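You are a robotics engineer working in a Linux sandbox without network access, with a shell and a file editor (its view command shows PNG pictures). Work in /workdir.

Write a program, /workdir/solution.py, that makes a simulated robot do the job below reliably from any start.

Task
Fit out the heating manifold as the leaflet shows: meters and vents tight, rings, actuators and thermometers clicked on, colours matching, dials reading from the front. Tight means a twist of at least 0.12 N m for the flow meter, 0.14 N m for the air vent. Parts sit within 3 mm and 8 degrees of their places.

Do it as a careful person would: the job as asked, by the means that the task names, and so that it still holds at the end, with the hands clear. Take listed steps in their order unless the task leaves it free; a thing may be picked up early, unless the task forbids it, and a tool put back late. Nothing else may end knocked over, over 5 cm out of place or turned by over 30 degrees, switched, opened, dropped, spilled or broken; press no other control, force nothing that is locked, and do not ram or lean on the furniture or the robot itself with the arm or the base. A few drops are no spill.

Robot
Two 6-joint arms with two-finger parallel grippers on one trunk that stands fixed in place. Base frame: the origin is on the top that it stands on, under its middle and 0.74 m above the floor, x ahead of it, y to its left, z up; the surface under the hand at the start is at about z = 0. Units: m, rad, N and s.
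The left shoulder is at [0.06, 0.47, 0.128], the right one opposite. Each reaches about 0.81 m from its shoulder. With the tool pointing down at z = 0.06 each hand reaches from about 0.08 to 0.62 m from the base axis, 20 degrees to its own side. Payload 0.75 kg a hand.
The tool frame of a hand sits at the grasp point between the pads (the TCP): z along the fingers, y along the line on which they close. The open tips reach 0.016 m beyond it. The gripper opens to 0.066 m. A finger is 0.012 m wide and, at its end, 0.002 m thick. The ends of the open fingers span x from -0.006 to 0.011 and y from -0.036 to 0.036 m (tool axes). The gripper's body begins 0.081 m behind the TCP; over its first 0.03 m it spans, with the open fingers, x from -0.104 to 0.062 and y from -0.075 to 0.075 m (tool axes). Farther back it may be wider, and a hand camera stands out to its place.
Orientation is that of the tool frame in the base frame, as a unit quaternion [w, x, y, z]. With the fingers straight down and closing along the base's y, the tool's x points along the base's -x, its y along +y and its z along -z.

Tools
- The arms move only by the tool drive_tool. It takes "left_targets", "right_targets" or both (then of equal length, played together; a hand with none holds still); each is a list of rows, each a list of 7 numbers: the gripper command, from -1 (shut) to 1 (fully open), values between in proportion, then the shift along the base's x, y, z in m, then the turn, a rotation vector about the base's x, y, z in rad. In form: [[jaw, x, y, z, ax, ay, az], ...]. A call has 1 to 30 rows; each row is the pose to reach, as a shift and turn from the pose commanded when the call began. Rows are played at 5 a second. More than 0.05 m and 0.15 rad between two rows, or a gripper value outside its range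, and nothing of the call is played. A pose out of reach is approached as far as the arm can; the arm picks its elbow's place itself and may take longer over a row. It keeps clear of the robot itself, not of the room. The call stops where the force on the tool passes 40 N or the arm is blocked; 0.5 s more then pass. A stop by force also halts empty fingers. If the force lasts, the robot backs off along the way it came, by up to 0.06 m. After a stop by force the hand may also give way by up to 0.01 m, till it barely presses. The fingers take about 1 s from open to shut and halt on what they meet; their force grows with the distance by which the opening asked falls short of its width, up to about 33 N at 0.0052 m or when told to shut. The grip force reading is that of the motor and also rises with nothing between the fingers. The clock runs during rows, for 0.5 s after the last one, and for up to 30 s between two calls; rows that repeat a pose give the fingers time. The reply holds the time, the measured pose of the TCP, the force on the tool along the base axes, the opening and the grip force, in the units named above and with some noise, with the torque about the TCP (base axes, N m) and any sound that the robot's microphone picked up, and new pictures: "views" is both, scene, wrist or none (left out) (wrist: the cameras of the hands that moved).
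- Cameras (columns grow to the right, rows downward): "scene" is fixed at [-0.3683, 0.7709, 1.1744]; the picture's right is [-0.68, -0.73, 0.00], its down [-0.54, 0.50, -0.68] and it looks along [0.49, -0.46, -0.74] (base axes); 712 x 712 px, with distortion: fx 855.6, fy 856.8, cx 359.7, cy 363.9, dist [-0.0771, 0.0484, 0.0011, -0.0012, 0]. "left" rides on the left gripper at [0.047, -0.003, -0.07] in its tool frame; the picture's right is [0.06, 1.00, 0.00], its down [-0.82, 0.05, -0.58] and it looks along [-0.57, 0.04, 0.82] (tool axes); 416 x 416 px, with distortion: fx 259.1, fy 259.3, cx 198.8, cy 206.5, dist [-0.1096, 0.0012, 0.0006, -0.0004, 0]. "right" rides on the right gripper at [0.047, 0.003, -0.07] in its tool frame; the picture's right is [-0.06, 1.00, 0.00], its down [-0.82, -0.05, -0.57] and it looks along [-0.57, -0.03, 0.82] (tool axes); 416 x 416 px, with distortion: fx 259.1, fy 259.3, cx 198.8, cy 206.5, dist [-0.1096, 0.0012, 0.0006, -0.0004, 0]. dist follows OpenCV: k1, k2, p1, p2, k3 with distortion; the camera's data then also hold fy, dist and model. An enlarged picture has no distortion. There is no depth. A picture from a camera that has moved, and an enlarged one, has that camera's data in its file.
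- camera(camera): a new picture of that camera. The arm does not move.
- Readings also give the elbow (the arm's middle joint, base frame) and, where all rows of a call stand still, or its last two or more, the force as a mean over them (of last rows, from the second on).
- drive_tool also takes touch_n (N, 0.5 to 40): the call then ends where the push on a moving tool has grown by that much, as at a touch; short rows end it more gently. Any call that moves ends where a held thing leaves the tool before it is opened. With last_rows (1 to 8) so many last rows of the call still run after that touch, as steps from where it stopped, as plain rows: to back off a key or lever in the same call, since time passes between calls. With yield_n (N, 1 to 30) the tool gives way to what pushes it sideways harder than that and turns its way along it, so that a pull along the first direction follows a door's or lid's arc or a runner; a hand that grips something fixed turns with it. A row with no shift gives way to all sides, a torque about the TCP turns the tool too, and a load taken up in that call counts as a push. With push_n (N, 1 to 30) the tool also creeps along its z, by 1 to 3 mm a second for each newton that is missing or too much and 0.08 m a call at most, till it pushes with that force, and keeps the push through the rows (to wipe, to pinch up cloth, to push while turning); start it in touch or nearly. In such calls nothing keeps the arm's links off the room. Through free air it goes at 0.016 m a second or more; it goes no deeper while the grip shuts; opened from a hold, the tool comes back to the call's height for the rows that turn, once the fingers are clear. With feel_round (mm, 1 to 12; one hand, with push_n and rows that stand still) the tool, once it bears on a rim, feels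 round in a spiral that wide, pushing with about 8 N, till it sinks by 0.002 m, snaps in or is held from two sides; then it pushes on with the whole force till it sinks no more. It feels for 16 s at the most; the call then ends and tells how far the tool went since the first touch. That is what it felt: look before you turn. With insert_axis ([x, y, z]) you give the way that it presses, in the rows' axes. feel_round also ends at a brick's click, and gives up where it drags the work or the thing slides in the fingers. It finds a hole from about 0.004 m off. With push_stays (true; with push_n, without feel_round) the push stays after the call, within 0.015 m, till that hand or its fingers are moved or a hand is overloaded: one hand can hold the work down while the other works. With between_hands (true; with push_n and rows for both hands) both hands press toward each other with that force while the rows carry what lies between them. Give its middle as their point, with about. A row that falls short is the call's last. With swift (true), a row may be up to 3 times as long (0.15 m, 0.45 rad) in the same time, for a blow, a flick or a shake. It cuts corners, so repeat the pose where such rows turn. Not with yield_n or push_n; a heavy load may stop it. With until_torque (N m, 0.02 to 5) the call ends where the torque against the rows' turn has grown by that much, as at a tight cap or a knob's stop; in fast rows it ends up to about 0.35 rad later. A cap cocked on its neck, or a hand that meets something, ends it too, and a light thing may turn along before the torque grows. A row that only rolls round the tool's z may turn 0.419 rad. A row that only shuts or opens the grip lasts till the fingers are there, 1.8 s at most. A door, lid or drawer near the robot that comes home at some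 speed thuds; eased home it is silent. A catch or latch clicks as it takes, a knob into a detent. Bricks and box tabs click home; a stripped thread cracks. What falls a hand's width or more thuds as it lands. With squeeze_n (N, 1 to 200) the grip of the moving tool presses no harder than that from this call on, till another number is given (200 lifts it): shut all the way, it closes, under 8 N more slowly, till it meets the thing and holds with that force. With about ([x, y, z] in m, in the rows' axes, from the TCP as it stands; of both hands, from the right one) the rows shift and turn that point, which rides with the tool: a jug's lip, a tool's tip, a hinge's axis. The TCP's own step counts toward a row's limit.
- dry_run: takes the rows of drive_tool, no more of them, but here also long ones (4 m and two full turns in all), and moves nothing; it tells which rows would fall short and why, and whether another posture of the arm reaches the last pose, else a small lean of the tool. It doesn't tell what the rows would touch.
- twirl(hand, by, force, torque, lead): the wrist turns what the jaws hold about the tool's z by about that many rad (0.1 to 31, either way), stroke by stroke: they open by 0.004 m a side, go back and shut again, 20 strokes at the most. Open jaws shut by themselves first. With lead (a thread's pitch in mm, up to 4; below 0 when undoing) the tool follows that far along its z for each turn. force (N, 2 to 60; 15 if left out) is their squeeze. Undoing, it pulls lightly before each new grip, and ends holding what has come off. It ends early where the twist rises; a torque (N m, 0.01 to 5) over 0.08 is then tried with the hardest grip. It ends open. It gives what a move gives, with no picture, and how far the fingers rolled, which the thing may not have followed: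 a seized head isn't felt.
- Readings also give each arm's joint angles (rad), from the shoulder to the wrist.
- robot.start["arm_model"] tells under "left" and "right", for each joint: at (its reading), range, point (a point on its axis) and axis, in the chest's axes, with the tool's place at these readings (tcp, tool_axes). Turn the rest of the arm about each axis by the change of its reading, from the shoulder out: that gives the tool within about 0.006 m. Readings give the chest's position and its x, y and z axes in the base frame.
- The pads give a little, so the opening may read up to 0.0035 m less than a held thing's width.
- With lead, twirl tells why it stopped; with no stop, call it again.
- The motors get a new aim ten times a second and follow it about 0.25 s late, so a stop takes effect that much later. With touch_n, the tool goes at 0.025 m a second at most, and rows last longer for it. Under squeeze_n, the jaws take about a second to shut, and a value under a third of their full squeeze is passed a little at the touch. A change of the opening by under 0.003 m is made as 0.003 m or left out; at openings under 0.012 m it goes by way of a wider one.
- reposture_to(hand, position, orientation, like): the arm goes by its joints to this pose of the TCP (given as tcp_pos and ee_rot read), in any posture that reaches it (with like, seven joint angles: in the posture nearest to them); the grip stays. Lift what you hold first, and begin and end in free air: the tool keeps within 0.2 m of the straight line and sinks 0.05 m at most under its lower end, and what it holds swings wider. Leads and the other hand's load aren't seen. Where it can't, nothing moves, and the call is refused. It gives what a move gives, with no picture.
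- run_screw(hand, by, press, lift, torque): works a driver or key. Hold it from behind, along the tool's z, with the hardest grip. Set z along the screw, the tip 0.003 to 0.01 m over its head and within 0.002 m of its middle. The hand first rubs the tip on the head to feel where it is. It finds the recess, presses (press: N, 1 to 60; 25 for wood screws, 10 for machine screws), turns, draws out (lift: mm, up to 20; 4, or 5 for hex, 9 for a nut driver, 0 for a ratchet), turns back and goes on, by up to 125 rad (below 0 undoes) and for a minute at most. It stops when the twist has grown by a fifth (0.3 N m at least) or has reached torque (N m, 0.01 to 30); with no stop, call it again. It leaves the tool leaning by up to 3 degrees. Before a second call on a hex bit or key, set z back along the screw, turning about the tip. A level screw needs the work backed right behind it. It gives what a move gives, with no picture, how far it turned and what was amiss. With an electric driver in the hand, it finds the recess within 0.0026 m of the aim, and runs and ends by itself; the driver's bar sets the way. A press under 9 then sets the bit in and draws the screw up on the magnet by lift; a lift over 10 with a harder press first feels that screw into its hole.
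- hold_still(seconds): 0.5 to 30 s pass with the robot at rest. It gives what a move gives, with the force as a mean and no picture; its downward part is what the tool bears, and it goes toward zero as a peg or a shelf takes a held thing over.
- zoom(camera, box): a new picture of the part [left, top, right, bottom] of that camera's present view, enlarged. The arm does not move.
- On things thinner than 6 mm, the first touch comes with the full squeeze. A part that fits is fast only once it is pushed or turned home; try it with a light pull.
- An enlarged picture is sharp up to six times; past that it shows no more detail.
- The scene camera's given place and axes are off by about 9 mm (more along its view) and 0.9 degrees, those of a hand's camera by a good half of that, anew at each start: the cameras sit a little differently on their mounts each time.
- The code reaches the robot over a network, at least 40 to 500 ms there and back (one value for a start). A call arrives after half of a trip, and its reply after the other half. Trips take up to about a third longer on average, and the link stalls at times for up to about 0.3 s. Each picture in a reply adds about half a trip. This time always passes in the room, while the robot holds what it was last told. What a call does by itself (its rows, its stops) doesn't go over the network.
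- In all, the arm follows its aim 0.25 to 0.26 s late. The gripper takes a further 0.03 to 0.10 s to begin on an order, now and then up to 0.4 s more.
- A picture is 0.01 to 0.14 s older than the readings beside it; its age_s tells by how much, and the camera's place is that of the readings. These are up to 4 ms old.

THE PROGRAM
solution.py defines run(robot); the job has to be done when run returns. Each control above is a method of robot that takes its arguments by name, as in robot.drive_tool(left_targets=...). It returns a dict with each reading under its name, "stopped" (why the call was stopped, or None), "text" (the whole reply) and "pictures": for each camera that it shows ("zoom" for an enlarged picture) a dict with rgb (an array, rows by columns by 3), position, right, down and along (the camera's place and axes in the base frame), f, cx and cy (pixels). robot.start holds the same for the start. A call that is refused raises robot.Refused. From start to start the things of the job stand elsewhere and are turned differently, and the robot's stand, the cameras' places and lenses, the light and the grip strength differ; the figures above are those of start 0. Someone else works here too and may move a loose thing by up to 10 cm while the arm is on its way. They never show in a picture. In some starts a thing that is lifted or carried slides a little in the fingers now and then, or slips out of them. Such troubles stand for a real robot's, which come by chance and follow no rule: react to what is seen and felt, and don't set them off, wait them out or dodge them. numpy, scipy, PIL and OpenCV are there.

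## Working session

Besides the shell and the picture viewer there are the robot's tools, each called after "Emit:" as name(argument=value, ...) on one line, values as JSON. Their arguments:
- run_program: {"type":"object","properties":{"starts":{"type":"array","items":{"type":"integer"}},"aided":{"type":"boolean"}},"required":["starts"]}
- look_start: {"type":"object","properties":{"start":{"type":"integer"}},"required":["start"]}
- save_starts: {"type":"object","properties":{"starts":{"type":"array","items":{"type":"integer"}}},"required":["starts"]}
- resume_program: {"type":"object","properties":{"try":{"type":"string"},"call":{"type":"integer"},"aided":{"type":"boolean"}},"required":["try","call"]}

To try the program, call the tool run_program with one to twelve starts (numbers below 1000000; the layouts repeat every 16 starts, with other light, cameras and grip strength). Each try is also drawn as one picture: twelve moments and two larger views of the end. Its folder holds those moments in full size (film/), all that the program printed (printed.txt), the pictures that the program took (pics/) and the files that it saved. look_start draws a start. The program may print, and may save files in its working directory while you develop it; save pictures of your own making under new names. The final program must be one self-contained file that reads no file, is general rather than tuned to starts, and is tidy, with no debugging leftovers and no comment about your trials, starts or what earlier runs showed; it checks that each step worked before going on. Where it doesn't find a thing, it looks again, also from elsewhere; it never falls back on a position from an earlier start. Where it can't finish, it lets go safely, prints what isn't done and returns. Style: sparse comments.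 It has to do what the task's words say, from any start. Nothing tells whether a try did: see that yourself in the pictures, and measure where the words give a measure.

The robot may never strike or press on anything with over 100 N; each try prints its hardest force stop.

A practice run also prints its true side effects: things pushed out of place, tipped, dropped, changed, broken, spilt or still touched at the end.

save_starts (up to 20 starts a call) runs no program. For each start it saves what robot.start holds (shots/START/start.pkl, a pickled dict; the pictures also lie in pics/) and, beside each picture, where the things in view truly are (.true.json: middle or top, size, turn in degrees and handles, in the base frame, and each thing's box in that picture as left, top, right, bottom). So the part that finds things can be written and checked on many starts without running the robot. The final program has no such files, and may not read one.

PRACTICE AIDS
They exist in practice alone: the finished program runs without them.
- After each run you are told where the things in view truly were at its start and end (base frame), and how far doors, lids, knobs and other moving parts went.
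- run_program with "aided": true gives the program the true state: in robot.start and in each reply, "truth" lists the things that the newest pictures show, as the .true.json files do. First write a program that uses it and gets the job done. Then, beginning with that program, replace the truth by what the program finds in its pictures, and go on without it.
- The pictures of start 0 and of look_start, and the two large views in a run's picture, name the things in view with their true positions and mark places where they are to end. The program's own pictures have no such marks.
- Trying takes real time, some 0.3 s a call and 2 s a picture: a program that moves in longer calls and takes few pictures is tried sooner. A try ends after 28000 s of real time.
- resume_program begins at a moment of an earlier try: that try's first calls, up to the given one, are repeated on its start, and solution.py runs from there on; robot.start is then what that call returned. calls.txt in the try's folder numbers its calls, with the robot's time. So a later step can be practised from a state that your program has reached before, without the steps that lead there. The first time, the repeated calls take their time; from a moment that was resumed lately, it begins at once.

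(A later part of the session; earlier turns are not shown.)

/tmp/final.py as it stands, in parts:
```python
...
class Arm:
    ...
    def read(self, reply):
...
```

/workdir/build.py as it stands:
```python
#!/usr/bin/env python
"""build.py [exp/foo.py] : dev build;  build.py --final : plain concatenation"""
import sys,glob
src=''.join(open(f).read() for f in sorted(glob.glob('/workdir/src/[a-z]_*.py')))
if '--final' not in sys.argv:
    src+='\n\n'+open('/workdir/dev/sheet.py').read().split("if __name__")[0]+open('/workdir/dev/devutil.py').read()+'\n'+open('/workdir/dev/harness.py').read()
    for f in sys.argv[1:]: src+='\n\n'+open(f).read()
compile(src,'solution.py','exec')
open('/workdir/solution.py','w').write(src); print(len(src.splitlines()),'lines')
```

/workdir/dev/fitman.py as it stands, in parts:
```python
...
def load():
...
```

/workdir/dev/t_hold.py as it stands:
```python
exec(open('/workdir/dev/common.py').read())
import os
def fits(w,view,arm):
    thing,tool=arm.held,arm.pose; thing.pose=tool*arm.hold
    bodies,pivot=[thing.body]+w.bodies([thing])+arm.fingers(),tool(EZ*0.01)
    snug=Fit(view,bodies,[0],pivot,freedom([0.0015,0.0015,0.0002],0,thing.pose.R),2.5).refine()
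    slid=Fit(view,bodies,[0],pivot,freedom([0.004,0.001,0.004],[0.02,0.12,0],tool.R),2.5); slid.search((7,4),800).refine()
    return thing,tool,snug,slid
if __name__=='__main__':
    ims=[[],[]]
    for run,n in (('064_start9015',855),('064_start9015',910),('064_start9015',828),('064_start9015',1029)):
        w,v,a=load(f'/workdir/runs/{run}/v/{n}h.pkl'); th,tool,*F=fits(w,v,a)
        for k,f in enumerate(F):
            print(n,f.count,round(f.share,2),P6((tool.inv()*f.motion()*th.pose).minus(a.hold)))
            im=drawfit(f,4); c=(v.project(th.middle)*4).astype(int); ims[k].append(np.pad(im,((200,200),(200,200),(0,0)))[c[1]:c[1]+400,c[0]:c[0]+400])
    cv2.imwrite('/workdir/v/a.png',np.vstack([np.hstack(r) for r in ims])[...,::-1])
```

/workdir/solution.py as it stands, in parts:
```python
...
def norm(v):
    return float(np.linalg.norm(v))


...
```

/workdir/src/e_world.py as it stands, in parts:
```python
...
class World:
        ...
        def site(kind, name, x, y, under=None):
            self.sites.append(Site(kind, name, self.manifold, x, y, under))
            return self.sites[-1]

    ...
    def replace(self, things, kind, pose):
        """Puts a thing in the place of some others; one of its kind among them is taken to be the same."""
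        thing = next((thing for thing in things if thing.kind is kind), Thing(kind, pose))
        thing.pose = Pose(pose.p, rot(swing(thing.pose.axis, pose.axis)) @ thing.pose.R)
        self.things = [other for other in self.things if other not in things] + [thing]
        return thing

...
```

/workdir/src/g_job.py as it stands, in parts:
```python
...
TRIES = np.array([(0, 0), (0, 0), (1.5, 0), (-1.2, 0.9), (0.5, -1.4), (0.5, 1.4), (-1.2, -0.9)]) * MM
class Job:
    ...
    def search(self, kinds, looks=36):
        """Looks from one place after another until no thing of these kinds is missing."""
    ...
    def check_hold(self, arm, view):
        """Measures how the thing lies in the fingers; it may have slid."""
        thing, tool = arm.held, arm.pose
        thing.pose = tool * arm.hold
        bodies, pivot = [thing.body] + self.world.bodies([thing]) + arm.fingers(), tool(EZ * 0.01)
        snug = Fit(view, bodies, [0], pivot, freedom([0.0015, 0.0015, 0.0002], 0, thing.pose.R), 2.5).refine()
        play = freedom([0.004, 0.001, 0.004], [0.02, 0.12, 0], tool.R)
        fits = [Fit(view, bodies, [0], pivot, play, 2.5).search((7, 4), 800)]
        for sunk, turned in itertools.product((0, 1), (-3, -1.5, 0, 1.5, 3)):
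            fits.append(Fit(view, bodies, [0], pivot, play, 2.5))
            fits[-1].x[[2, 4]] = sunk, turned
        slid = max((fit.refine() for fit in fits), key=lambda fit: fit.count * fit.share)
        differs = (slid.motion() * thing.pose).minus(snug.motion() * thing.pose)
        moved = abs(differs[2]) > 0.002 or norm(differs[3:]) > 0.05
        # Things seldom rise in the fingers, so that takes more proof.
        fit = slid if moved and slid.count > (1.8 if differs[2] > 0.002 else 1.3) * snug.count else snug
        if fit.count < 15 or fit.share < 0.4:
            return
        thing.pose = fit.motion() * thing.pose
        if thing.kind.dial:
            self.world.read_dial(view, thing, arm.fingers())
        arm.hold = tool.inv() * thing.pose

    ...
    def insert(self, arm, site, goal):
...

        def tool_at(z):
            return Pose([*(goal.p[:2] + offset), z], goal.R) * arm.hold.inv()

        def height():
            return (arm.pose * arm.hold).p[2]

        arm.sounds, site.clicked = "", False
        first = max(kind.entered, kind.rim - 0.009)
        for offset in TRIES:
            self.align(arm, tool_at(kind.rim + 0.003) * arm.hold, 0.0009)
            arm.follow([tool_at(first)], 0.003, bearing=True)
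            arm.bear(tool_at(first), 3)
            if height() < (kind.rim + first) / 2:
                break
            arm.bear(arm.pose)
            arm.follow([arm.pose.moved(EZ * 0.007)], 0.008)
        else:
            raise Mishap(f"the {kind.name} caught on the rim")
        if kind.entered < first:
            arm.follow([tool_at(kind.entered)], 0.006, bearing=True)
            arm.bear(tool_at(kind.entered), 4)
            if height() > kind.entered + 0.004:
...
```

```bash
cd /workdir && cat > dev/t_ins.py <<'EOF'
import glob,re,collections,numpy as np
res=collections.defaultdict(list)
for f in sorted(glob.glob('/workdir/runs/0[3-7]*_start*/log.txt')):
    L=open(f).read().splitlines(); site=None
    for i,l in enumerate(L):
        m=re.search(r'===== (.*) real',l)
        if m: site=m[1]
        if '   insert' in l:
            hs=[]
            for l2 in L[i+1:i+40]:
                if '-- ' in l2 or '=====' in l2 or 'site ' in l2: break
                m=re.search(r'bear 3 .*origin z ([\d.]+)',l2)
                if m: hs.append(float(m[1]))
            key='vent' if site and 'vent' in site else 'meter' if site and 'meter' in site and 'thermo' not in site else 'thermo' if site and 'thermo' in site else 'collar' if site and 'collar' in site else 'ring' if site and 'ring' in site else 'act' if site and 'actu' in site else None
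            if key and hs: res[key].append((hs,f[14:32]))
for k,v in res.items():
    last=np.array([h[-1] for h,_ in v]); fails=[x for h,_ in v for x in h[:-1]]
    print(k,len(v),'accepted pct',np.percentile(last,[0,5,25,50,75,95,100]).round(1),'top',np.sort(last)[-6:],'rejected',np.round(sorted(fails),1))
EOF
python dev/t_ins.py
python - <<'EOF'
import pickle,numpy as np
rows=pickle.load(open('/workdir/dev/holds5_0.pkl','rb'))+pickle.load(open('/workdir/dev/holds5_1.pkl','rb'))
print(len(rows))
for name,kind,o,t in rows:
    snug=o[0]; F=o[1:]; s=F[np.argmax(F[:,0]*F[:,1])]
    moved=abs(s[2])>2 or s[3]>np.degrees(0.05)
    if moved and s[0]>1.15*snug[0]:
        print(name,kind,'snug',snug[:2].round(2),'slid',s[:2].round(2),'dz',s[2].round(1),'deg',s[3].round(1),'ACC' if s[0]>(1.8 if s[2]>2 else 1.3)*snug[0] and s[1]>=0.4 else '')
EOF
```

```text
meter 262 accepted pct [63.9 64.6 65.  65.3 65.5 66.6 67.8] top [67.3 67.4 67.5 67.8 67.8 67.8] rejected [68.2 69.3]
vent 133 accepted pct [63.1 63.8 64.1 64.3 64.7 65.2 66.8] top [65.2 65.2 65.3 65.4 65.6 66.8] rejected [67.2 67.3 67.8 68.1 68.8 69.1 69.1]
collar 275 accepted pct [106.1 108.6 111.3 112.6 113.6 115.6 126.8] top [119.  119.2 119.4 122.9 124.4 126.8] rejected [120.  120.  120.  120.  120.1 120.1 120.2 120.2 120.4 120.4 120.5 120.6
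 120.6 120.7 120.7 120.7 120.8 120.8 120.8 120.8 120.8 120.9 120.9 120.9
 121.  121.  121.  121.1 121.1 121.1 121.2 121.2 121.2 121.4 121.4 121.4
 121.5 121.5 121.5 122.1 122.2 122.3 122.4 122.7 122.9 123.4 123.4 123.5
 123.5 123.9 124.1 124.1 124.1 124.2 124.2 124.3 124.4 124.5 124.6 124.6
 124.7 124.7 124.7 124.8 124.9 125.1 125.2 125.4 125.5 125.5 125.6 125.8
 126.6 126.7 127.  127.1]
ring 269 accepted pct [61.9 62.3 62.7 63.3 64.3 68.9 73.6] top [73.1 73.1 73.3 73.4 73.5 73.6] rejected [69.9 70.  70.2 70.3 70.3 70.4 70.5 70.6 70.7 70.7 70.8 70.8 70.8 70.9
 70.9 71.  71.  71.  71.1 71.1 71.2 71.2 71.2 71.2 71.2 71.3 71.4 71.4
 71.7 71.9 72.  72.  72.8 72.9 72.9 72.9 73.  73.  73.  73.  73.  73.
 73.  73.1 73.1 73.1 73.1 73.1 73.1 73.1 73.1 73.1 73.2 73.2 73.2 73.2
 73.2 73.2 73.2 73.2 73.2 73.2 73.2 73.2 73.2 73.2 73.2 73.2 73.2 73.2
 73.3 73.3 73.3 73.3 73.3 73.3 73.3 73.3 73.3 73.3 73.3 73.3 73.3 73.3
 73.3 73.3 73.3 73.4 73.4 73.4 73.4 73.4 73.4 73.4 73.4 73.4 73.4 73.5
 73.8]
act 242 accepted pct [66.9 67.3 67.6 67.7 67.9 68.4 70.3] top [69.1 69.1 69.2 69.2 69.6 70.3] rejected [74.1 74.2 74.3 74.5 74.5 74.5 74.5 74.6 74.7 74.9 75.5]
thermo 127 accepted pct [73.2 73.7 74.6 75.  75.3 75.9 76.2] top [76.  76.  76.1 76.1 76.2 76.2] rejected []
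680
9020/956 collar snug [96.    0.39] slid [147.     0.66] dz -0.7 deg 14.6 ACC
9020/1000 collar snug [88.    0.37] slid [150.     0.65] dz -3.8 deg 0.3 ACC
9020/1025 collar snug [100.    0.4] slid [156.     0.68] dz -3.0 deg 5.1 ACC
047_start1305/v/909h.pkl collar snug [137.     0.52] slid [183.     0.66] dz 3.3 deg 2.2 
047_start1307/v/359h.pkl meter snug [138.     0.79] slid [161.     0.85] dz 2.0 deg 1.0 
047_start1308/v/980h.pkl collar snug [132.    0.5] slid [179.     0.64] dz 2.1 deg 0.5 
047_start1315/v/681h.pkl vent snug [82.    0.46] slid [136.     0.77] dz -0.1 deg 3.5 ACC
048_start1314/v/1063h.pkl actuator snug [112.     0.24] slid [199.     0.44] dz -0.0 deg 3.8 ACC
048_start1323/v/818h.pkl collar snug [126.     0.48] slid [193.    0.7] dz 2.9 deg 0.7 
048_start1324/v/1290h.pkl actuator snug [144.     0.45] slid [300.     0.95] dz -2.5 deg 0.6 ACC
048_start1324/v/132h.pkl meter snug [125.     0.58] slid [177.     0.82] dz -3.3 deg 0.4 ACC
048_start1325/v/994h.pkl ring snug [123.     0.43] slid [213.     0.73] dz -2.0 deg 11.3 ACC
060_start8022/v/516h.pkl vent snug [124.     0.57] slid [151.     0.71] dz -2.2 deg 0.4 
064_start9015/v/1009h.pkl collar snug [99.    0.42] slid [164.     0.72] dz -1.3 deg 5.8 ACC
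064_start9015/v/855h.pkl collar snug [127.     0.53] slid [169.     0.67] dz 3.6 deg 0.5 
064_start9015/v/886h.pkl collar snug [143.     0.52] slid [175.     0.65] dz 1.5 deg 4.9 
064_start9015/v/957h.pkl collar snug [148.     0.58] slid [175.     0.68] dz -2.3 deg 2.6 
066_start9020/v/593h.pkl vent snug [20.    0.11] slid [149.     0.86] dz -13.6 deg 0.5 ACC
9020/972 collar snug [94.    0.38] slid [156.     0.67] dz -0.6 deg 10.2 ACC
9020/1013 collar snug [86.    0.37] slid [149.     0.66] dz -4.2 deg 0.5 ACC
9020/1049 collar snug [100.     0.41] slid [151.     0.59] dz 2.7 deg 0.8 
047_start1297/v/945h.pkl ring snug [147.     0.53] slid [185.     0.64] dz 0.7 deg 7.5 
047_start1299/v/836h.pkl collar snug [150.    0.6] slid [212.     0.82] dz 1.4 deg 3.8 ACC
047_start1311/v/912h.pkl ring snug [194.     0.56] slid [231.     0.53] dz -1.2 deg 13.6 
047_start2005/v/1166h.pkl actuator snug [115.     0.35] slid [295.     0.95] dz -4.0 deg 0.6 ACC
048_start1313/v/898h.pkl collar snug [166.     0.58] slid [191.     0.66] dz 2.5 deg 2.5 
048_start1319/v/902h.pkl collar snug [126.     0.48] slid [158.     0.56] dz 3.2 deg 1.9 
064_start9015/v/217h.pkl meter snug [111.     0.78] slid [139.     0.88] dz 2.8 deg 1.0 
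064_start9015/v/875h.pkl collar snug [99.    0.35] slid [173.     0.74] dz -0.8 deg 19.0 ACC
064_start9015/v/910h.pkl collar snug [107.    0.5] slid [155.    0.7] dz 3.5 deg 1.2 
066_start9020/v/1018h.pkl ring snug [149.    0.5] slid [215.     0.74] dz -3.2 deg 1.4 ACC
066_start9020/v/923h.pkl collar snug [129.     0.52] slid [166.     0.65] dz 3.3 deg 1.8 
```

```bash
cd /workdir && timeout 300 python dev/t_hold6.py 2>&1 | tail -45
```

```text
0
   70 0.4 dz 0.0 deg 0.0 [ 1.5 -0.   0.3  0.  -0.   0. ]
   79 0.45 dz -3.1 deg 1.7 [ 0.3  0.5  3.2 -0.4  1.6  0. ]
   86 0.46 dz -0.7 deg 1.4 [ 2.   0.1  1.1 -0.2  1.4 -0. ]
   90 0.46 dz -0.6 deg 1.6 [ 2.1  0.1  1.1 -0.2  1.5  0. ]
   93 0.48 dz -1.3 deg 2.1 [ 2.   0.3  1.7 -0.3  2.   0. ]
   102 0.43 dz 2.1 deg 5.2 [ 3.8  0.1 -1.3 -0.   5.2  0. ]
   51 0.2 dz 3.4 deg 7.6 [ 5.8 -0.5 -2.3  0.8  7.6  0. ]
   26 0.15 dz -6.1 deg 2.3 [-0.7  0.1  6.1  0.1 -2.3  0. ]
   23 0.15 dz -4.2 deg 5.5 [-3.9 -0.1  3.4  0.5 -5.5  0. ]
   97 0.48 dz -0.7 deg 1.7 [ 2.1  0.1  1.1 -0.2  1.7  0. ]
   88 0.38 dz -3.3 deg 12.4 [ 7.1  0.7  4.8 -0.4 12.4  0. ]
   85 0.36 dz -0.8 deg 14.6 [10.  -0.9  2.9  1.3 14.5  0. ]
sight True local [-0.   0.1 -0.2] vent origin rel. site [ 0.  -3.6 25.9] tilt 1.8
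573
   104 0.52 dz 0.0 deg 0.0 [ 0.  -0.1  0.  -0.   0.  -0. ]
   102 0.43 dz -5.2 deg 7.3 [ 0.8 -0.2  5.5  0.2  7.3 -0. ]
   35 0.2 dz -5.1 deg 1.2 [-1.8  0.2  4.9 -0.  -1.2  0. ]
   45 0.29 dz -2.6 deg 2.5 [-3.4  0.   1.9  0.4 -2.5 -0. ]
   105 0.52 dz -0.1 deg 0.8 [ 0.4 -0.5  0.3  0.4  0.7  0. ]
   90 0.37 dz 0.5 deg 15.0 [ 9.7 -0.2  1.7  0.3 15.  -0. ]
   94 0.39 dz 0.6 deg 15.3 [10.   0.2  1.7 -0.1 15.3 -0. ]
   22 0.15 dz -7.4 deg 6.5 [-0.1 -0.1  7.6  0.  -6.5  0. ]
   27 0.16 dz -6.2 deg 1.4 [-2.2  0.1  5.8  0.1 -1.4  0. ]
   104 0.51 dz -0.3 deg 0.7 [ 0.3 -0.3  0.4  0.2  0.7  0. ]
   107 0.51 dz -0.3 deg 0.8 [ 0.3 -0.3  0.4  0.3  0.7 -0. ]
   94 0.4 dz 1.3 deg 15.8 [10.8 -0.4  1.1  0.5 15.8  0. ]
sight True local [-0.  -0.  -0.1] vent origin rel. site [ 1.8 -0.3 23.1] tilt 1.2
604
   98 0.51 dz 0.0 deg 0.0 [-1.   0.3 -0.3 -0.   0.   0. ]
   121 0.62 dz 2.5 deg 0.7 [ 0.1 -0.1 -2.6  0.1 -0.7  0. ]
   32 0.19 dz -2.4 deg 1.7 [-1.2  0.6  2.1 -0.6 -1.6  0. ]
   56 0.35 dz 1.6 deg 9.1 [-6.8  0.3 -3.3 -0.6 -9.1  0. ]
   118 0.62 dz 2.5 deg 0.7 [ 0.1 -0.1 -2.7 -0.  -0.7  0. ]
   126 0.62 dz 1.9 deg 0.3 [ 0.1 -0.  -2.   0.2 -0.2  0. ]
   83 0.32 dz 2.7 deg 11.3 [ 7.9  1.3 -1.1 -0.7 11.3  0. ]
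   49 0.28 dz -0.5 deg 1.2 [-0.7  0.2  0.2 -0.3 -1.2 -0. ]
   32 0.19 dz -3.4 deg 2.8 [-2.2  0.2  2.9 -0.1 -2.8 -0. ]
   106 0.6 dz 1.7 deg 0.9 [-0.2 -0.1 -1.9  0.  -0.9 -0. ]
   115 0.68 dz 1.6 deg 0.2 [ 0.  -0.1 -1.7  0.2 -0.1  0. ]
   77 0.32 dz 4.4 deg 20.0 [15.2 -0.6 -1.2  0.9 20.  -0. ]
```

```bash
cd /workdir && python - <<'EOF'
p='src/g_job.py'; s=open(p).read()
a="""        moved = abs(differs[2]) > 0.002 or norm(differs[3:]) > 0.05
"""
b="""        moved = slid.share > 0.55 and (abs(differs[2]) > 0.002 or norm(differs[3:]) > 0.05)
"""
assert a in s; s=s.replace(a,b)
a="""        first = max(kind.entered, kind.rim - 0.009)
        for offset in TRIES:
"""
b="""        first = max(kind.entered, kind.rim - 0.009)
        inside = first + (0.3 if kind.threaded and site.mishaps < 3 else 0.5) * (kind.rim - first)
        for offset in TRIES:
"""
assert a in s; s=s.replace(a,b)
a="""            if height() < (kind.rim + first) / 2:
"""
b="""            if height() < inside:
"""
assert a in s; s=s.replace(a,b)
open(p,'w').write(s)
EOF
python build.py --final && cp solution.py old/final_072.py && cp -r src old/src_072 && awk 'length>120' solution.py | wc -l && diff old/final_069.py solution.py; grep -n "mishaps" src/e_world.py
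```

```text
2237 lines
0
2007c2007
<         moved = abs(differs[2]) > 0.002 or norm(differs[3:]) > 0.05
---
>         moved = slid.share > 0.55 and (abs(differs[2]) > 0.002 or norm(differs[3:]) > 0.05)
2077a2078
>         inside = first + (0.3 if kind.threaded and site.mishaps < 3 else 0.5) * (kind.rim - first)
2082c2083
<             if height() < (kind.rim + first) / 2:
---
>             if height() < inside:
41:        self.mishaps = 0
```

Emit:
run_program(starts=[13008,13009,13010,13011,13012,13013,13014,13015,13016,13017,13018,13019])

```text
start 13008: the program ran to its end; ended at 1508 s after 1093 calls; force stops 0; side effects: none; picture: runs/072_start13008/film.png
truly, at the start (base frame, m): lock collar middle [0.21, 0.491, 0.006], turned 7.0 degrees; lock collar middle [0.506, 0.5, 0.006], turned 38.0 degrees; lock collar middle [0.073, 0.188, 0.006], turned 140.0 degrees; lock collar middle [0.163, 0.338, 0.006], turned -123.0 degrees; flow meter middle [0.337, 0.561, 0.05], turned -77.0 degrees; valve adapter ring middle [0.129, -0.108, 0.006], turned -89.0 degrees; yellow actuator middle [0.168, -0.322, 0.021], turned -29.0 degrees; flow meter middle [0.349, 0.509, 0.05], turned -77.0 degrees; valve adapter ring middle [0.177, -0.246, 0.006], turned -111.0 degrees; green actuator middle [0.405, -0.174, 0.026], turned -85.0 degrees; flow meter middle [0.36, 0.457, 0.05], turned -77.0 degrees; valve adapter ring middle [0.328, -0.179, 0.006], turned -124.0 degrees; orange actuator middle [0.446, -0.318, 0.026], turned -118.0 degrees; flow meter middle [0.372, 0.406, 0.05], turned -77.0 degrees; valve adapter ring middle [0.25, -0.255, 0.006], turned -63.0 degrees; purple actuator middle [0.47, -0.181, 0.026], turned -75.0 degrees
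truly, at the end (base frame, m): lock collar middle [0.354, 0.093, 0.09], turned -114.0 degrees; lock collar middle [0.355, 0.148, 0.09], turned -98.0 degrees; lock collar middle [0.355, -0.018, 0.09], turned -69.0 degrees; lock collar middle [0.355, 0.038, 0.09], turned 147.0 degrees; flow meter middle [0.355, 0.148, 0.092], turned 134.0 degrees; yellow actuator middle [0.27, 0.147, 0.092], turned -93.0 degrees; flow meter middle [0.355, 0.093, 0.092], turned -152.0 degrees; green actuator middle [0.27, 0.092, 0.092], turned -69.0 degrees; flow meter middle [0.355, 0.038, 0.092], turned -152.0 degrees; orange actuator middle [0.27, 0.037, 0.092], turned -73.0 degrees; flow meter middle [0.355, -0.018, 0.092], turned -2.0 degrees; purple actuator middle [0.27, -0.018, 0.092], turned -45.0 degrees; air vent middle [0.27, -0.073, 0.089], turned -47.0 degrees; red thermometer middle [0.355, 0.205, 0.078], turned -90.0 degrees; air vent middle [0.355, -0.073, 0.089], turned 36.0 degrees; blue thermometer middle [0.27, 0.205, 0.078], turned -90.0 degrees
Trying again after: the yellow actuator is not where it was seen

start 13009: the program ran to its end; ended at 1794 s after 1191 calls; force stops 0; side effects: none; picture: runs/072_start13009/film.png
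truly, at the start (base frame, m): lock collar middle [0.201, 0.228, 0.006], turned -72.0 degrees; lock collar middle [0.142, -0.04, 0.006], turned 150.0 degrees; lock collar middle [0.181, 0.465, 0.006], turned 98.0 degrees; lock collar middle [0.159, 0.372, 0.006], turned 152.0 degrees; flow meter middle [0.402, 0.392, 0.05], turned -91.0 degrees; valve adapter ring middle [0.166, -0.173, 0.006], turned -106.0 degrees; yellow actuator middle [0.127, -0.296, 0.026], turned -128.0 degrees; flow meter middle [0.401, 0.339, 0.05], turned -91.0 degrees; valve adapter ring middle [0.222, -0.308, 0.006], turned -74.0 degrees; green actuator middle [0.38, -0.289, 0.021], turned -179.0 degrees; flow meter middle [0.4, 0.286, 0.05], turned -91.0 degrees; valve adapter ring middle [0.31, -0.269, 0.006], turned -71.0 degrees; orange actuator middle [0.226, -0.427, 0.026], turned -98.0 degrees; flow meter middle [0.399, 0.233, 0.05], turned -91.0 degrees; valve adapter ring middle [0.309, -0.328, 0.006], turned -75.0 degrees; purple actuator middle [0.335, -0.406, 0.026], turned -87.0 degrees
truly, at the end (base frame, m): lock collar middle [0.355, -0.008, 0.09], turned -104.0 degrees; lock collar middle [0.355, -0.118, 0.09], turned 165.0 degrees; lock collar middle [0.355, 0.048, 0.09], turned -6.0 degrees; lock collar middle [0.355, -0.062, 0.09], turned -60.0 degrees; flow meter middle [0.355, 0.048, 0.092], turned 179.0 degrees; yellow actuator middle [0.27, 0.048, 0.092], turned 142.0 degrees; flow meter middle [0.355, -0.007, 0.092], turned -119.0 degrees; green actuator middle [0.27, -0.007, 0.092], turned 3.0 degrees; flow meter middle [0.355, -0.062, 0.092], turned 74.0 degrees; orange actuator middle [0.27, -0.062, 0.092], turned -49.0 degrees; flow meter middle [0.355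, -0.117, 0.092], turned -134.0 degrees; purple actuator middle [0.27, -0.117, 0.092], turned -42.0 degrees; air vent middle [0.27, -0.173, 0.089], turned 152.0 degrees; red thermometer middle [0.355, 0.105, 0.078], turned -90.0 degrees; air vent middle [0.355, -0.173, 0.089], turned -154.0 degrees; blue thermometer middle [0.27, 0.105, 0.078], turned -91.0 degrees

start 13010: the program ran to its end; ended at 1581 s after 1245 calls; force stops 0; side effects: none; picture: runs/072_start13010/film.png
truly, at the start (base frame, m): lock collar middle [0.263, 0.373, 0.006], turned 156.0 degrees; lock collar middle [0.259, 0.27, 0.006], turned -166.0 degrees; lock collar middle [0.196, 0.245, 0.006], turned -73.0 degrees; lock collar middle [0.189, 0.533, 0.006], turned 108.0 degrees; flow meter middle [0.414, 0.468, 0.05], turned -91.0 degrees; valve adapter ring middle [0.178, -0.217, 0.006], turned -99.0 degrees; yellow actuator middle [0.13, -0.296, 0.026], turned -125.0 degrees; flow meter middle [0.414, 0.415, 0.05], turned -91.0 degrees; valve adapter ring middle [0.276, -0.345, 0.006], turned -88.0 degrees; green actuator middle [0.376, -0.217, 0.021], turned 11.0 degrees; flow meter middle [0.413, 0.362, 0.05], turned -91.0 degrees; valve adapter ring middle [0.269, -0.21, 0.006], turned -80.0 degrees; orange actuator middle [0.372, -0.404, 0.021], turned 59.0 degrees; flow meter middle [0.412, 0.309, 0.05], turned -91.0 degrees; valve adapter ring middle [0.305, -0.275, 0.006], turned -110.0 degrees; purple actuator middle [0.393, -0.29, 0.026], turned -105.0 degrees
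truly, at the end (base frame, m): lock collar middle [0.355, 0.042, 0.09], turned 44.0 degrees; lock collar middle [0.355, -0.012, 0.09], turned 149.0 degrees; lock collar middle [0.355, -0.068, 0.09], turned 2.0 degrees; lock collar middle [0.354, 0.098, 0.09], turned -13.0 degrees; flow meter middle [0.355, 0.098, 0.092], turned 168.0 degrees; yellow actuator middle [0.27, 0.098, 0.092], turned -140.0 degrees; flow meter middle [0.355, 0.043, 0.092], turned -131.0 degrees; green actuator middle [0.27, 0.043, 0.092], turned 87.0 degrees; flow meter middle [0.355, -0.012, 0.092], turned 75.0 degrees; orange actuator middle [0.27, -0.012, 0.092], turned 61.0 degrees; flow meter middle [0.355, -0.067, 0.092], turned 47.0 degrees; purple actuator middle [0.27, -0.067, 0.092], turned -75.0 degrees; air vent middle [0.27, -0.123, 0.089], turned 163.0 degrees; red thermometer middle [0.355, 0.155, 0.078], turned -90.0 degrees; air vent middle [0.355, -0.123, 0.089], turned 180.0 degrees; blue thermometer middle [0.27, 0.155, 0.078], turned -90.0 degrees

start 13011: the program ran to its end; ended at 1488 s after 1087 calls; force stops 0; side effects: none; picture: runs/072_start13011/film.png
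truly, at the start (base frame, m): lock collar middle [0.449, 0.44, 0.006], turned 16.0 degrees; lock collar middle [0.188, 0.312, 0.006], turned -124.0 degrees; lock collar middle [0.364, 0.141, 0.006], turned 166.0 degrees; lock collar middle [0.23, 0.525, 0.006], turned 46.0 degrees; flow meter middle [0.335, 0.449, 0.05], turned -85.0 degrees; valve adapter ring middle [0.082, -0.102, 0.006], turned -140.0 degrees; yellow actuator middle [0.076, -0.321, 0.026], turned -108.0 degrees; flow meter middle [0.34, 0.396, 0.05], turned -85.0 degrees; valve adapter ring middle [0.188, -0.259, 0.006], turned -106.0 degrees; green actuator middle [0.353, -0.227, 0.026], turned -126.0 degrees; flow meter middle [0.345, 0.344, 0.05], turned -85.0 degrees; valve adapter ring middle [0.229, -0.202, 0.006], turned -97.0 degrees; flow meter middle [0.35, 0.291, 0.05], turned -85.0 degrees; valve adapter ring middle [0.155, -0.19, 0.006], turned -119.0 degrees; purple actuator middle [0.372, -0.301, 0.026], turned -75.0 degrees; air vent middle [0.276, 0.443, 0.047], turned -85.0 degrees
truly, at the end (base frame, m): lock collar middle [0.305, 0.043, 0.09], turned -105.0 degrees; lock collar middle [0.305, -0.012, 0.09], turned 147.0 degrees; lock collar middle [0.305, -0.067, 0.09], turned -120.0 degrees; lock collar middle [0.304, 0.098, 0.09], turned -59.0 degrees; flow meter middle [0.305, 0.098, 0.092], turned -169.0 degrees; yellow actuator middle [0.22, 0.097, 0.092], turned 147.0 degrees; flow meter middle [0.305, 0.043, 0.092], turned -143.0 degrees; green actuator middle [0.22, 0.042, 0.092], turned -96.0 degrees; flow meter middle [0.305, -0.012, 0.092], turned -155.0 degrees; orange actuator middle [0.22, -0.013, 0.092], turned -81.0 degrees; flow meter middle [0.305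, -0.067, 0.092], turned 97.0 degrees; purple actuator middle [0.22, -0.068, 0.092], turned -45.0 degrees; air vent middle [0.22, -0.123, 0.089], turned -4.0 degrees; red thermometer middle [0.305, 0.155, 0.078], turned -90.0 degrees; air vent middle [0.305, -0.123, 0.089], turned -3.0 degrees; blue thermometer middle [0.22, 0.155, 0.078], turned -90.0 degrees
Trying again after: the yellow actuator is not where it was seen

start 13012: the program ran to its end; ended at 1891 s after 1284 calls; force stops 0; side effects: none; picture: runs/072_start13012/film.png
truly, at the start (base frame, m): lock collar middle [0.524, 0.462, 0.006], turned 42.0 degrees; lock collar middle [0.173, 0.29, 0.006], turned 76.0 degrees; lock collar middle [0.191, 0.146, 0.006], turned 160.0 degrees; lock collar middle [0.061, 0.308, 0.006], turned -129.0 degrees; flow meter middle [0.357, 0.435, 0.05], turned -108.0 degrees; valve adapter ring middle [0.167, -0.209, 0.006], turned -96.0 degrees; yellow actuator middle [0.209, -0.406, 0.026], turned -97.0 degrees; flow meter middle [0.341, 0.384, 0.05], turned -108.0 degrees; valve adapter ring middle [0.189, -0.314, 0.006], turned -115.0 degrees; green actuator middle [0.377, -0.279, 0.026], turned -78.0 degrees; flow meter middle [0.325, 0.334, 0.05], turned -108.0 degrees; valve adapter ring middle [0.314, -0.287, 0.006], turned -86.0 degrees; orange actuator middle [0.37, -0.438, 0.026], turned -108.0 degrees; flow meter middle [0.308, 0.284, 0.05], turned -108.0 degrees; valve adapter ring middle [0.317, -0.361, 0.006], turned -72.0 degrees; purple actuator middle [0.46, -0.374, 0.026], turned -75.0 degrees
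truly, at the end (base frame, m): lock collar middle [0.354, 0.048, 0.09], turned -94.0 degrees; lock collar middle [0.355, -0.063, 0.09], turned 121.0 degrees; lock collar middle [0.356, -0.118, 0.09], turned 174.0 degrees; lock collar middle [0.355, -0.008, 0.09], turned 141.0 degrees; flow meter middle [0.355, 0.048, 0.092], turned 163.0 degrees; yellow actuator middle [0.27, 0.048, 0.092], turned -157.0 degrees; flow meter middle [0.355, -0.008, 0.092], turned 88.0 degrees; green actuator middle [0.27, -0.008, 0.092], turned -93.0 degrees; flow meter middle [0.355, -0.063, 0.092], turned 103.0 degrees; orange actuator middle [0.27, -0.063, 0.092], turned -64.0 degrees; flow meter middle [0.355, -0.118, 0.092], turned -108.0 degrees; purple actuator middle [0.27, -0.117, 0.092], turned -30.0 degrees; air vent middle [0.27, -0.173, 0.089], turned -177.0 degrees; red thermometer middle [0.355, 0.105, 0.078], turned -90.0 degrees; air vent middle [0.355, -0.173, 0.089], turned 164.0 degrees; blue thermometer middle [0.27, 0.105, 0.078], turned -90.0 degrees

start 13013: the program ran to its end; ended at 1705 s after 1244 calls; force stops 0; side effects: none; picture: runs/072_start13013/film.png
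truly, at the start (base frame, m): lock collar middle [0.237, 0.46, 0.006], turned -151.0 degrees; lock collar middle [0.195, 0.359, 0.006], turned -134.0 degrees; lock collar middle [0.144, 0.296, 0.006], turned -20.0 degrees; lock collar middle [0.464, 0.139, 0.006], turned 61.0 degrees; flow meter middle [0.392, 0.378, 0.05], turned -99.0 degrees; valve adapter ring middle [0.134, -0.265, 0.006], turned -74.0 degrees; yellow actuator middle [0.226, -0.41, 0.021], turned -179.0 degrees; flow meter middle [0.384, 0.325, 0.05], turned -99.0 degrees; valve adapter ring middle [0.154, -0.333, 0.006], turned -91.0 degrees; green actuator middle [0.389, -0.255, 0.026], turned -84.0 degrees; flow meter middle [0.376, 0.273, 0.05], turned -99.0 degrees; valve adapter ring middle [0.245, -0.273, 0.006], turned -136.0 degrees; orange actuator middle [0.419, -0.411, 0.026], turned -81.0 degrees; flow meter middle [0.369, 0.22, 0.05], turned -99.0 degrees; valve adapter ring middle [0.272, -0.344, 0.006], turned -101.0 degrees; purple actuator middle [0.319, -0.407, 0.026], turned -68.0 degrees
truly, at the end (base frame, m): lock collar middle [0.355, 0.048, 0.09], turned 119.0 degrees; lock collar middle [0.355, -0.008, 0.09], turned 45.0 degrees; lock collar middle [0.355, -0.063, 0.09], turned 100.0 degrees; lock collar middle [0.355, -0.118, 0.09], turned 46.0 degrees; flow meter middle [0.355, 0.048, 0.092], turned 172.0 degrees; yellow actuator middle [0.27, 0.047, 0.092], turned 102.0 degrees; flow meter middle [0.355, -0.008, 0.092], turned 34.0 degrees; green actuator middle [0.27, -0.008, 0.092], turned -101.0 degrees; flow meter middle [0.355, -0.063, 0.092], turned 96.0 degrees; orange actuator middle [0.27, -0.063, 0.092], turned -22.0 degrees; flow meter middle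 [0.355, -0.118, 0.092], turned -84.0 degrees; purple actuator middle [0.27, -0.118, 0.092], turned 69.0 degrees; air vent middle [0.27, -0.173, 0.089], turned -167.0 degrees; red thermometer middle [0.355, 0.105, 0.078], turned -90.0 degrees; air vent middle [0.355, -0.173, 0.089], turned -92.0 degrees; blue thermometer middle [0.27, 0.105, 0.078], turned -90.0 degrees
Trying again after: stopped in row 8 (right hand): the held thing left the tool; the commanded pose is now the measured one

start 13014: the program ran to its end; ended at 1458 s after 1109 calls; force stops 0; side effects: none; picture: runs/072_start13014/film.png
truly, at the start (base frame, m): lock collar middle [0.413, 0.526, 0.006], turned 43.0 degrees; lock collar middle [0.431, 0.633, 0.006], turned 39.0 degrees; lock collar middle [0.12, 0.589, 0.006], turned -148.0 degrees; lock collar middle [0.164, 0.779, 0.006], turned 89.0 degrees; flow meter middle [0.268, 0.643, 0.05], turned -81.0 degrees; valve adapter ring middle [0.118, 0.016, 0.006], turned -108.0 degrees; yellow actuator middle [0.092, -0.162, 0.026], turned -122.0 degrees; flow meter middle [0.276, 0.59, 0.05], turned -81.0 degrees; valve adapter ring middle [0.171, -0.133, 0.006], turned 26.0 degrees; green actuator middle [0.441, -0.009, 0.026], turned -118.0 degrees; flow meter middle [0.283, 0.538, 0.05], turned -81.0 degrees; valve adapter ring middle [0.195, -0.029, 0.006], turned -93.0 degrees; orange actuator middle [0.199, -0.213, 0.021], turned 81.0 degrees; flow meter middle [0.291, 0.485, 0.05], turned -81.0 degrees; valve adapter ring middle [0.246, -0.085, 0.006], turned -76.0 degrees; purple actuator middle [0.402, -0.107, 0.026], turned -94.0 degrees
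truly, at the end (base frame, m): lock collar middle [0.304, 0.133, 0.09], turned 57.0 degrees; lock collar middle [0.304, 0.242, 0.09], turned -126.0 degrees; lock collar middle [0.305, 0.187, 0.09], turned 47.0 degrees; lock collar middle [0.305, 0.298, 0.09], turned -60.0 degrees; flow meter middle [0.305, 0.298, 0.092], turned 133.0 degrees; yellow actuator middle [0.22, 0.297, 0.092], turned -106.0 degrees; flow meter middle [0.305, 0.242, 0.092], turned -137.0 degrees; green actuator middle [0.22, 0.242, 0.092], turned 16.0 degrees; flow meter middle [0.305, 0.187, 0.092], turned 85.0 degrees; orange actuator middle [0.22, 0.187, 0.092], turned 16.0 degrees; flow meter middle [0.305, 0.133, 0.092], turned 24.0 degrees; purple actuator middle [0.22, 0.133, 0.092], turned 71.0 degrees; air vent middle [0.22, 0.077, 0.089], turned -97.0 degrees; red thermometer middle [0.305, 0.355, 0.078], turned -90.0 degrees; air vent middle [0.305, 0.077, 0.089], turned -58.0 degrees; blue thermometer middle [0.22, 0.355, 0.078], turned -91.0 degrees

start 13015: the program ran to its end; ended at 1584 s after 1219 calls; force stops 0; side effects: none; picture: runs/072_start13015/film.png
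truly, at the start (base frame, m): lock collar middle [0.141, 0.104, 0.006], turned 6.0 degrees; lock collar middle [0.558, 0.39, 0.006], turned 94.0 degrees; lock collar middle [0.52, 0.313, 0.006], turned 45.0 degrees; lock collar middle [0.181, -0.088, 0.006], turned 168.0 degrees; flow meter middle [0.4, 0.386, 0.05], turned -101.0 degrees; valve adapter ring middle [0.204, -0.289, 0.006], turned -122.0 degrees; yellow actuator middle [0.223, -0.454, 0.026], turned -86.0 degrees; flow meter middle [0.389, 0.334, 0.05], turned -101.0 degrees; valve adapter ring middle [0.099, -0.322, 0.006], turned -64.0 degrees; green actuator middle [0.402, -0.285, 0.026], turned -79.0 degrees; flow meter middle [0.379, 0.282, 0.05], turned -101.0 degrees; valve adapter ring middle [0.277, -0.268, 0.006], turned -76.0 degrees; orange actuator middle [0.307, -0.412, 0.026], turned -79.0 degrees; flow meter middle [0.369, 0.23, 0.05], turned -101.0 degrees; valve adapter ring middle [0.29, -0.348, 0.006], turned -89.0 degrees; purple actuator middle [0.473, -0.324, 0.026], turned -80.0 degrees
truly, at the end (base frame, m): lock collar middle [0.356, -0.062, 0.09], turned 35.0 degrees; lock collar middle [0.354, 0.048, 0.09], turned -25.0 degrees; lock collar middle [0.355, -0.007, 0.09], turned -45.0 degrees; lock collar middle [0.354, -0.117, 0.09], turned -116.0 degrees; flow meter middle [0.355, 0.048, 0.092], turned 172.0 degrees; yellow actuator middle [0.27, 0.048, 0.092], turned -116.0 degrees; flow meter middle [0.355, -0.007, 0.092], turned -100.0 degrees; green actuator middle [0.27, -0.007, 0.092], turned -49.0 degrees; flow meter middle [0.355, -0.062, 0.092], turned 94.0 degrees; orange actuator middle [0.27, -0.063, 0.092], turned -34.0 degrees; flow meter middle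 [0.355, -0.117, 0.092], turned -78.0 degrees; purple actuator middle [0.27, -0.117, 0.092], turned -36.0 degrees; air vent middle [0.27, -0.173, 0.089], turned -165.0 degrees; red thermometer middle [0.355, 0.105, 0.078], turned -91.0 degrees; air vent middle [0.355, -0.173, 0.089], turned -158.0 degrees; blue thermometer middle [0.27, 0.105, 0.078], turned -90.0 degrees

start 13016: the program ran to its end; ended at 1897 s after 1162 calls; force stops 0; side effects: none; picture: runs/072_start13016/film.png
truly, at the start (base frame, m): lock collar middle [0.339, 0.302, 0.006], turned 61.0 degrees; lock collar middle [0.181, 0.197, 0.006], turned 52.0 degrees; lock collar middle [0.439, 0.423, 0.006], turned 6.0 degrees; lock collar middle [0.129, 0.012, 0.006], turned -141.0 degrees; flow meter middle [0.364, 0.548, 0.05], turned -99.0 degrees; valve adapter ring middle [0.189, -0.168, 0.006], turned 174.0 degrees; yellow actuator middle [0.139, -0.326, 0.026], turned -108.0 degrees; flow meter middle [0.356, 0.495, 0.05], turned -99.0 degrees; valve adapter ring middle [0.128, -0.131, 0.006], turned -60.0 degrees; green actuator middle [0.367, -0.16, 0.026], turned -99.0 degrees; flow meter middle [0.347, 0.443, 0.05], turned -99.0 degrees; valve adapter ring middle [0.292, -0.157, 0.006], turned -105.0 degrees; orange actuator middle [0.307, -0.318, 0.026], turned -101.0 degrees; flow meter middle [0.339, 0.39, 0.05], turned -99.0 degrees; valve adapter ring middle [0.24, -0.258, 0.006], turned -106.0 degrees; purple actuator middle [0.383, -0.275, 0.021], turned 177.0 degrees
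truly, at the end (base frame, m): lock collar middle [0.355, 0.093, 0.09], turned 46.0 degrees; lock collar middle [0.356, 0.037, 0.09], turned -53.0 degrees; lock collar middle [0.355, 0.147, 0.09], turned -174.0 degrees; lock collar middle [0.355, -0.018, 0.09], turned -65.0 degrees; flow meter middle [0.355, 0.147, 0.092], turned 161.0 degrees; yellow actuator middle [0.27, 0.147, 0.092], turned -63.0 degrees; flow meter middle [0.355, 0.093, 0.092], turned -176.0 degrees; green actuator middle [0.27, 0.093, 0.092], turned -83.0 degrees; flow meter middle [0.355, 0.037, 0.092], turned 66.0 degrees; orange actuator middle [0.27, 0.037, 0.092], turned -68.0 degrees; flow meter middle [0.355, -0.018, 0.092], turned 21.0 degrees; purple actuator middle [0.27, -0.017, 0.092], turned 60.0 degrees; air vent middle [0.27, -0.073, 0.089], turned -142.0 degrees; red thermometer middle [0.355, 0.205, 0.078], turned -91.0 degrees; air vent middle [0.355, -0.073, 0.089], turned 168.0 degrees; blue thermometer middle [0.27, 0.205, 0.078], turned -91.0 degrees

start 13017: the program ran to its end; ended at 1786 s after 1228 calls; force stops 0; side effects: none; picture: runs/072_start13017/film.png
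truly, at the start (base frame, m): lock collar middle [0.027, 0.254, 0.006], turned -130.0 degrees; lock collar middle [0.275, 0.22, 0.006], turned 87.0 degrees; lock collar middle [0.162, 0.147, 0.006], turned 173.0 degrees; lock collar middle [0.202, 0.463, 0.006], turned 153.0 degrees; flow meter middle [0.42, 0.414, 0.05], turned -76.0 degrees; valve adapter ring middle [0.172, -0.259, 0.006], turned -89.0 degrees; yellow actuator middle [0.139, -0.323, 0.026], turned -66.0 degrees; flow meter middle [0.434, 0.363, 0.05], turned -76.0 degrees; valve adapter ring middle [0.236, -0.29, 0.006], turned -116.0 degrees; green actuator middle [0.366, -0.276, 0.026], turned -76.0 degrees; flow meter middle [0.447, 0.311, 0.05], turned -76.0 degrees; valve adapter ring middle [0.303, -0.254, 0.006], turned -92.0 degrees; orange actuator middle [0.299, -0.47, 0.021], turned 61.0 degrees; flow meter middle [0.46, 0.26, 0.05], turned -76.0 degrees; valve adapter ring middle [0.308, -0.349, 0.006], turned -110.0 degrees; purple actuator middle [0.392, -0.394, 0.026], turned -121.0 degrees
truly, at the end (base frame, m): lock collar middle [0.355, -0.007, 0.09], turned -131.0 degrees; lock collar middle [0.355, -0.063, 0.09], turned -136.0 degrees; lock collar middle [0.355, -0.117, 0.09], turned -172.0 degrees; lock collar middle [0.355, 0.048, 0.09], turned 49.0 degrees; flow meter middle [0.355, 0.048, 0.092], turned -165.0 degrees; yellow actuator middle [0.27, 0.048, 0.092], turned -156.0 degrees; flow meter middle [0.355, -0.007, 0.092], turned -110.0 degrees; green actuator middle [0.27, -0.007, 0.092], turned -90.0 degrees; flow meter middle [0.355, -0.063, 0.092], turned 90.0 degrees; orange actuator middle [0.27, -0.063, 0.092], turned 2.0 degrees; flow meter middle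 [0.355, -0.117, 0.092], turned -119.0 degrees; purple actuator middle [0.27, -0.118, 0.092], turned -75.0 degrees; air vent middle [0.27, -0.173, 0.089], turned -160.0 degrees; red thermometer middle [0.355, 0.105, 0.078], turned -89.0 degrees; air vent middle [0.355, -0.173, 0.089], turned -128.0 degrees; blue thermometer middle [0.27, 0.105, 0.078], turned -90.0 degrees

start 13018: the program ran to its end; ended at 1773 s after 1116 calls; force stops 0; side effects: none; picture: runs/072_start13018/film.png
truly, at the start (base frame, m): lock collar middle [0.132, 0.29, 0.006], turned 100.0 degrees; lock collar middle [0.151, 0.08, 0.006], turned 166.0 degrees; lock collar middle [0.239, 0.393, 0.006], turned 17.0 degrees; lock collar middle [0.428, 0.162, 0.006], turned -99.0 degrees; flow meter middle [0.417, 0.499, 0.05], turned -87.0 degrees; valve adapter ring middle [0.143, -0.109, 0.006], turned -58.0 degrees; yellow actuator middle [0.262, -0.39, 0.026], turned -94.0 degrees; flow meter middle [0.42, 0.446, 0.05], turned -87.0 degrees; valve adapter ring middle [0.168, -0.301, 0.006], turned -51.0 degrees; green actuator middle [0.447, -0.21, 0.026], turned -61.0 degrees; flow meter middle [0.422, 0.393, 0.05], turned -87.0 degrees; valve adapter ring middle [0.307, -0.205, 0.006], turned -89.0 degrees; orange actuator middle [0.42, -0.401, 0.026], turned -86.0 degrees; flow meter middle [0.425, 0.34, 0.05], turned -87.0 degrees; valve adapter ring middle [0.298, -0.281, 0.006], turned 94.0 degrees; purple actuator middle [0.426, -0.318, 0.026], turned -89.0 degrees
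truly, at the end (base frame, m): lock collar middle [0.355, 0.042, 0.09], turned 55.0 degrees; lock collar middle [0.355, -0.068, 0.09], turned 166.0 degrees; lock collar middle [0.355, 0.098, 0.09], turned -58.0 degrees; lock collar middle [0.355, -0.013, 0.09], turned 23.0 degrees; flow meter middle [0.355, 0.098, 0.092], turned 167.0 degrees; yellow actuator middle [0.27, 0.098, 0.092], turned -48.0 degrees; flow meter middle [0.355, 0.043, 0.092], turned -144.0 degrees; green actuator middle [0.27, 0.043, 0.092], turned -32.0 degrees; flow meter middle [0.355, -0.012, 0.092], turned -148.0 degrees; orange actuator middle [0.27, -0.012, 0.092], turned -41.0 degrees; flow meter middle [0.355, -0.067, 0.092], turned 64.0 degrees; purple actuator middle [0.27, -0.067, 0.092], turned -59.0 degrees; air vent middle [0.27, -0.123, 0.089], turned 154.0 degrees; red thermometer middle [0.355, 0.155, 0.078], turned -90.0 degrees; air vent middle [0.355, -0.123, 0.089], turned -157.0 degrees; blue thermometer middle [0.27, 0.155, 0.078], turned -91.0 degrees

start 13019: the program ran to its end; ended at 1710 s after 1226 calls; force stops 0; side effects: none; picture: runs/072_start13019/film.png
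truly, at the start (base frame, m): lock collar middle [0.162, 0.255, 0.006], turned 46.0 degrees; lock collar middle [0.604, 0.357, 0.006], turned 56.0 degrees; lock collar middle [0.468, 0.549, 0.006], turned -64.0 degrees; lock collar middle [0.16, -0.06, 0.006], turned 22.0 degrees; flow meter middle [0.376, 0.463, 0.05], turned -100.0 degrees; valve adapter ring middle [0.201, -0.214, 0.006], turned -104.0 degrees; yellow actuator middle [0.137, -0.253, 0.026], turned -80.0 degrees; flow meter middle [0.367, 0.411, 0.05], turned -100.0 degrees; valve adapter ring middle [0.241, -0.305, 0.006], turned -98.0 degrees; green actuator middle [0.425, -0.222, 0.021], turned 137.0 degrees; flow meter middle [0.358, 0.359, 0.05], turned -100.0 degrees; valve adapter ring middle [0.305, -0.208, 0.006], turned -75.0 degrees; orange actuator middle [0.269, -0.396, 0.026], turned -95.0 degrees; flow meter middle [0.349, 0.306, 0.05], turned -100.0 degrees; valve adapter ring middle [0.34, -0.286, 0.006], turned -90.0 degrees; purple actuator middle [0.4, -0.344, 0.026], turned -86.0 degrees
truly, at the end (base frame, m): lock collar middle [0.355, -0.012, 0.09], turned 16.0 degrees; lock collar middle [0.355, 0.043, 0.09], turned -169.0 degrees; lock collar middle [0.354, 0.098, 0.09], turned 162.0 degrees; lock collar middle [0.355, -0.067, 0.09], turned 53.0 degrees; flow meter middle [0.355, 0.098, 0.092], turned 155.0 degrees; yellow actuator middle [0.27, 0.098, 0.092], turned -34.0 degrees; flow meter middle [0.355, 0.043, 0.092], turned -144.0 degrees; green actuator middle [0.27, 0.043, 0.092], turned 105.0 degrees; flow meter middle [0.355, -0.012, 0.092], turned 95.0 degrees; orange actuator middle [0.27, -0.013, 0.092], turned -65.0 degrees; flow meter middle [0.355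, -0.067, 0.092], turned 96.0 degrees; purple actuator middle [0.27, -0.068, 0.092], turned -58.0 degrees; air vent middle [0.27, -0.123, 0.089], turned 160.0 degrees; red thermometer middle [0.355, 0.155, 0.078], turned -90.0 degrees; air vent middle [0.355, -0.123, 0.089], turned 173.0 degrees; blue thermometer middle [0.27, 0.155, 0.078], turned -91.0 degrees
```

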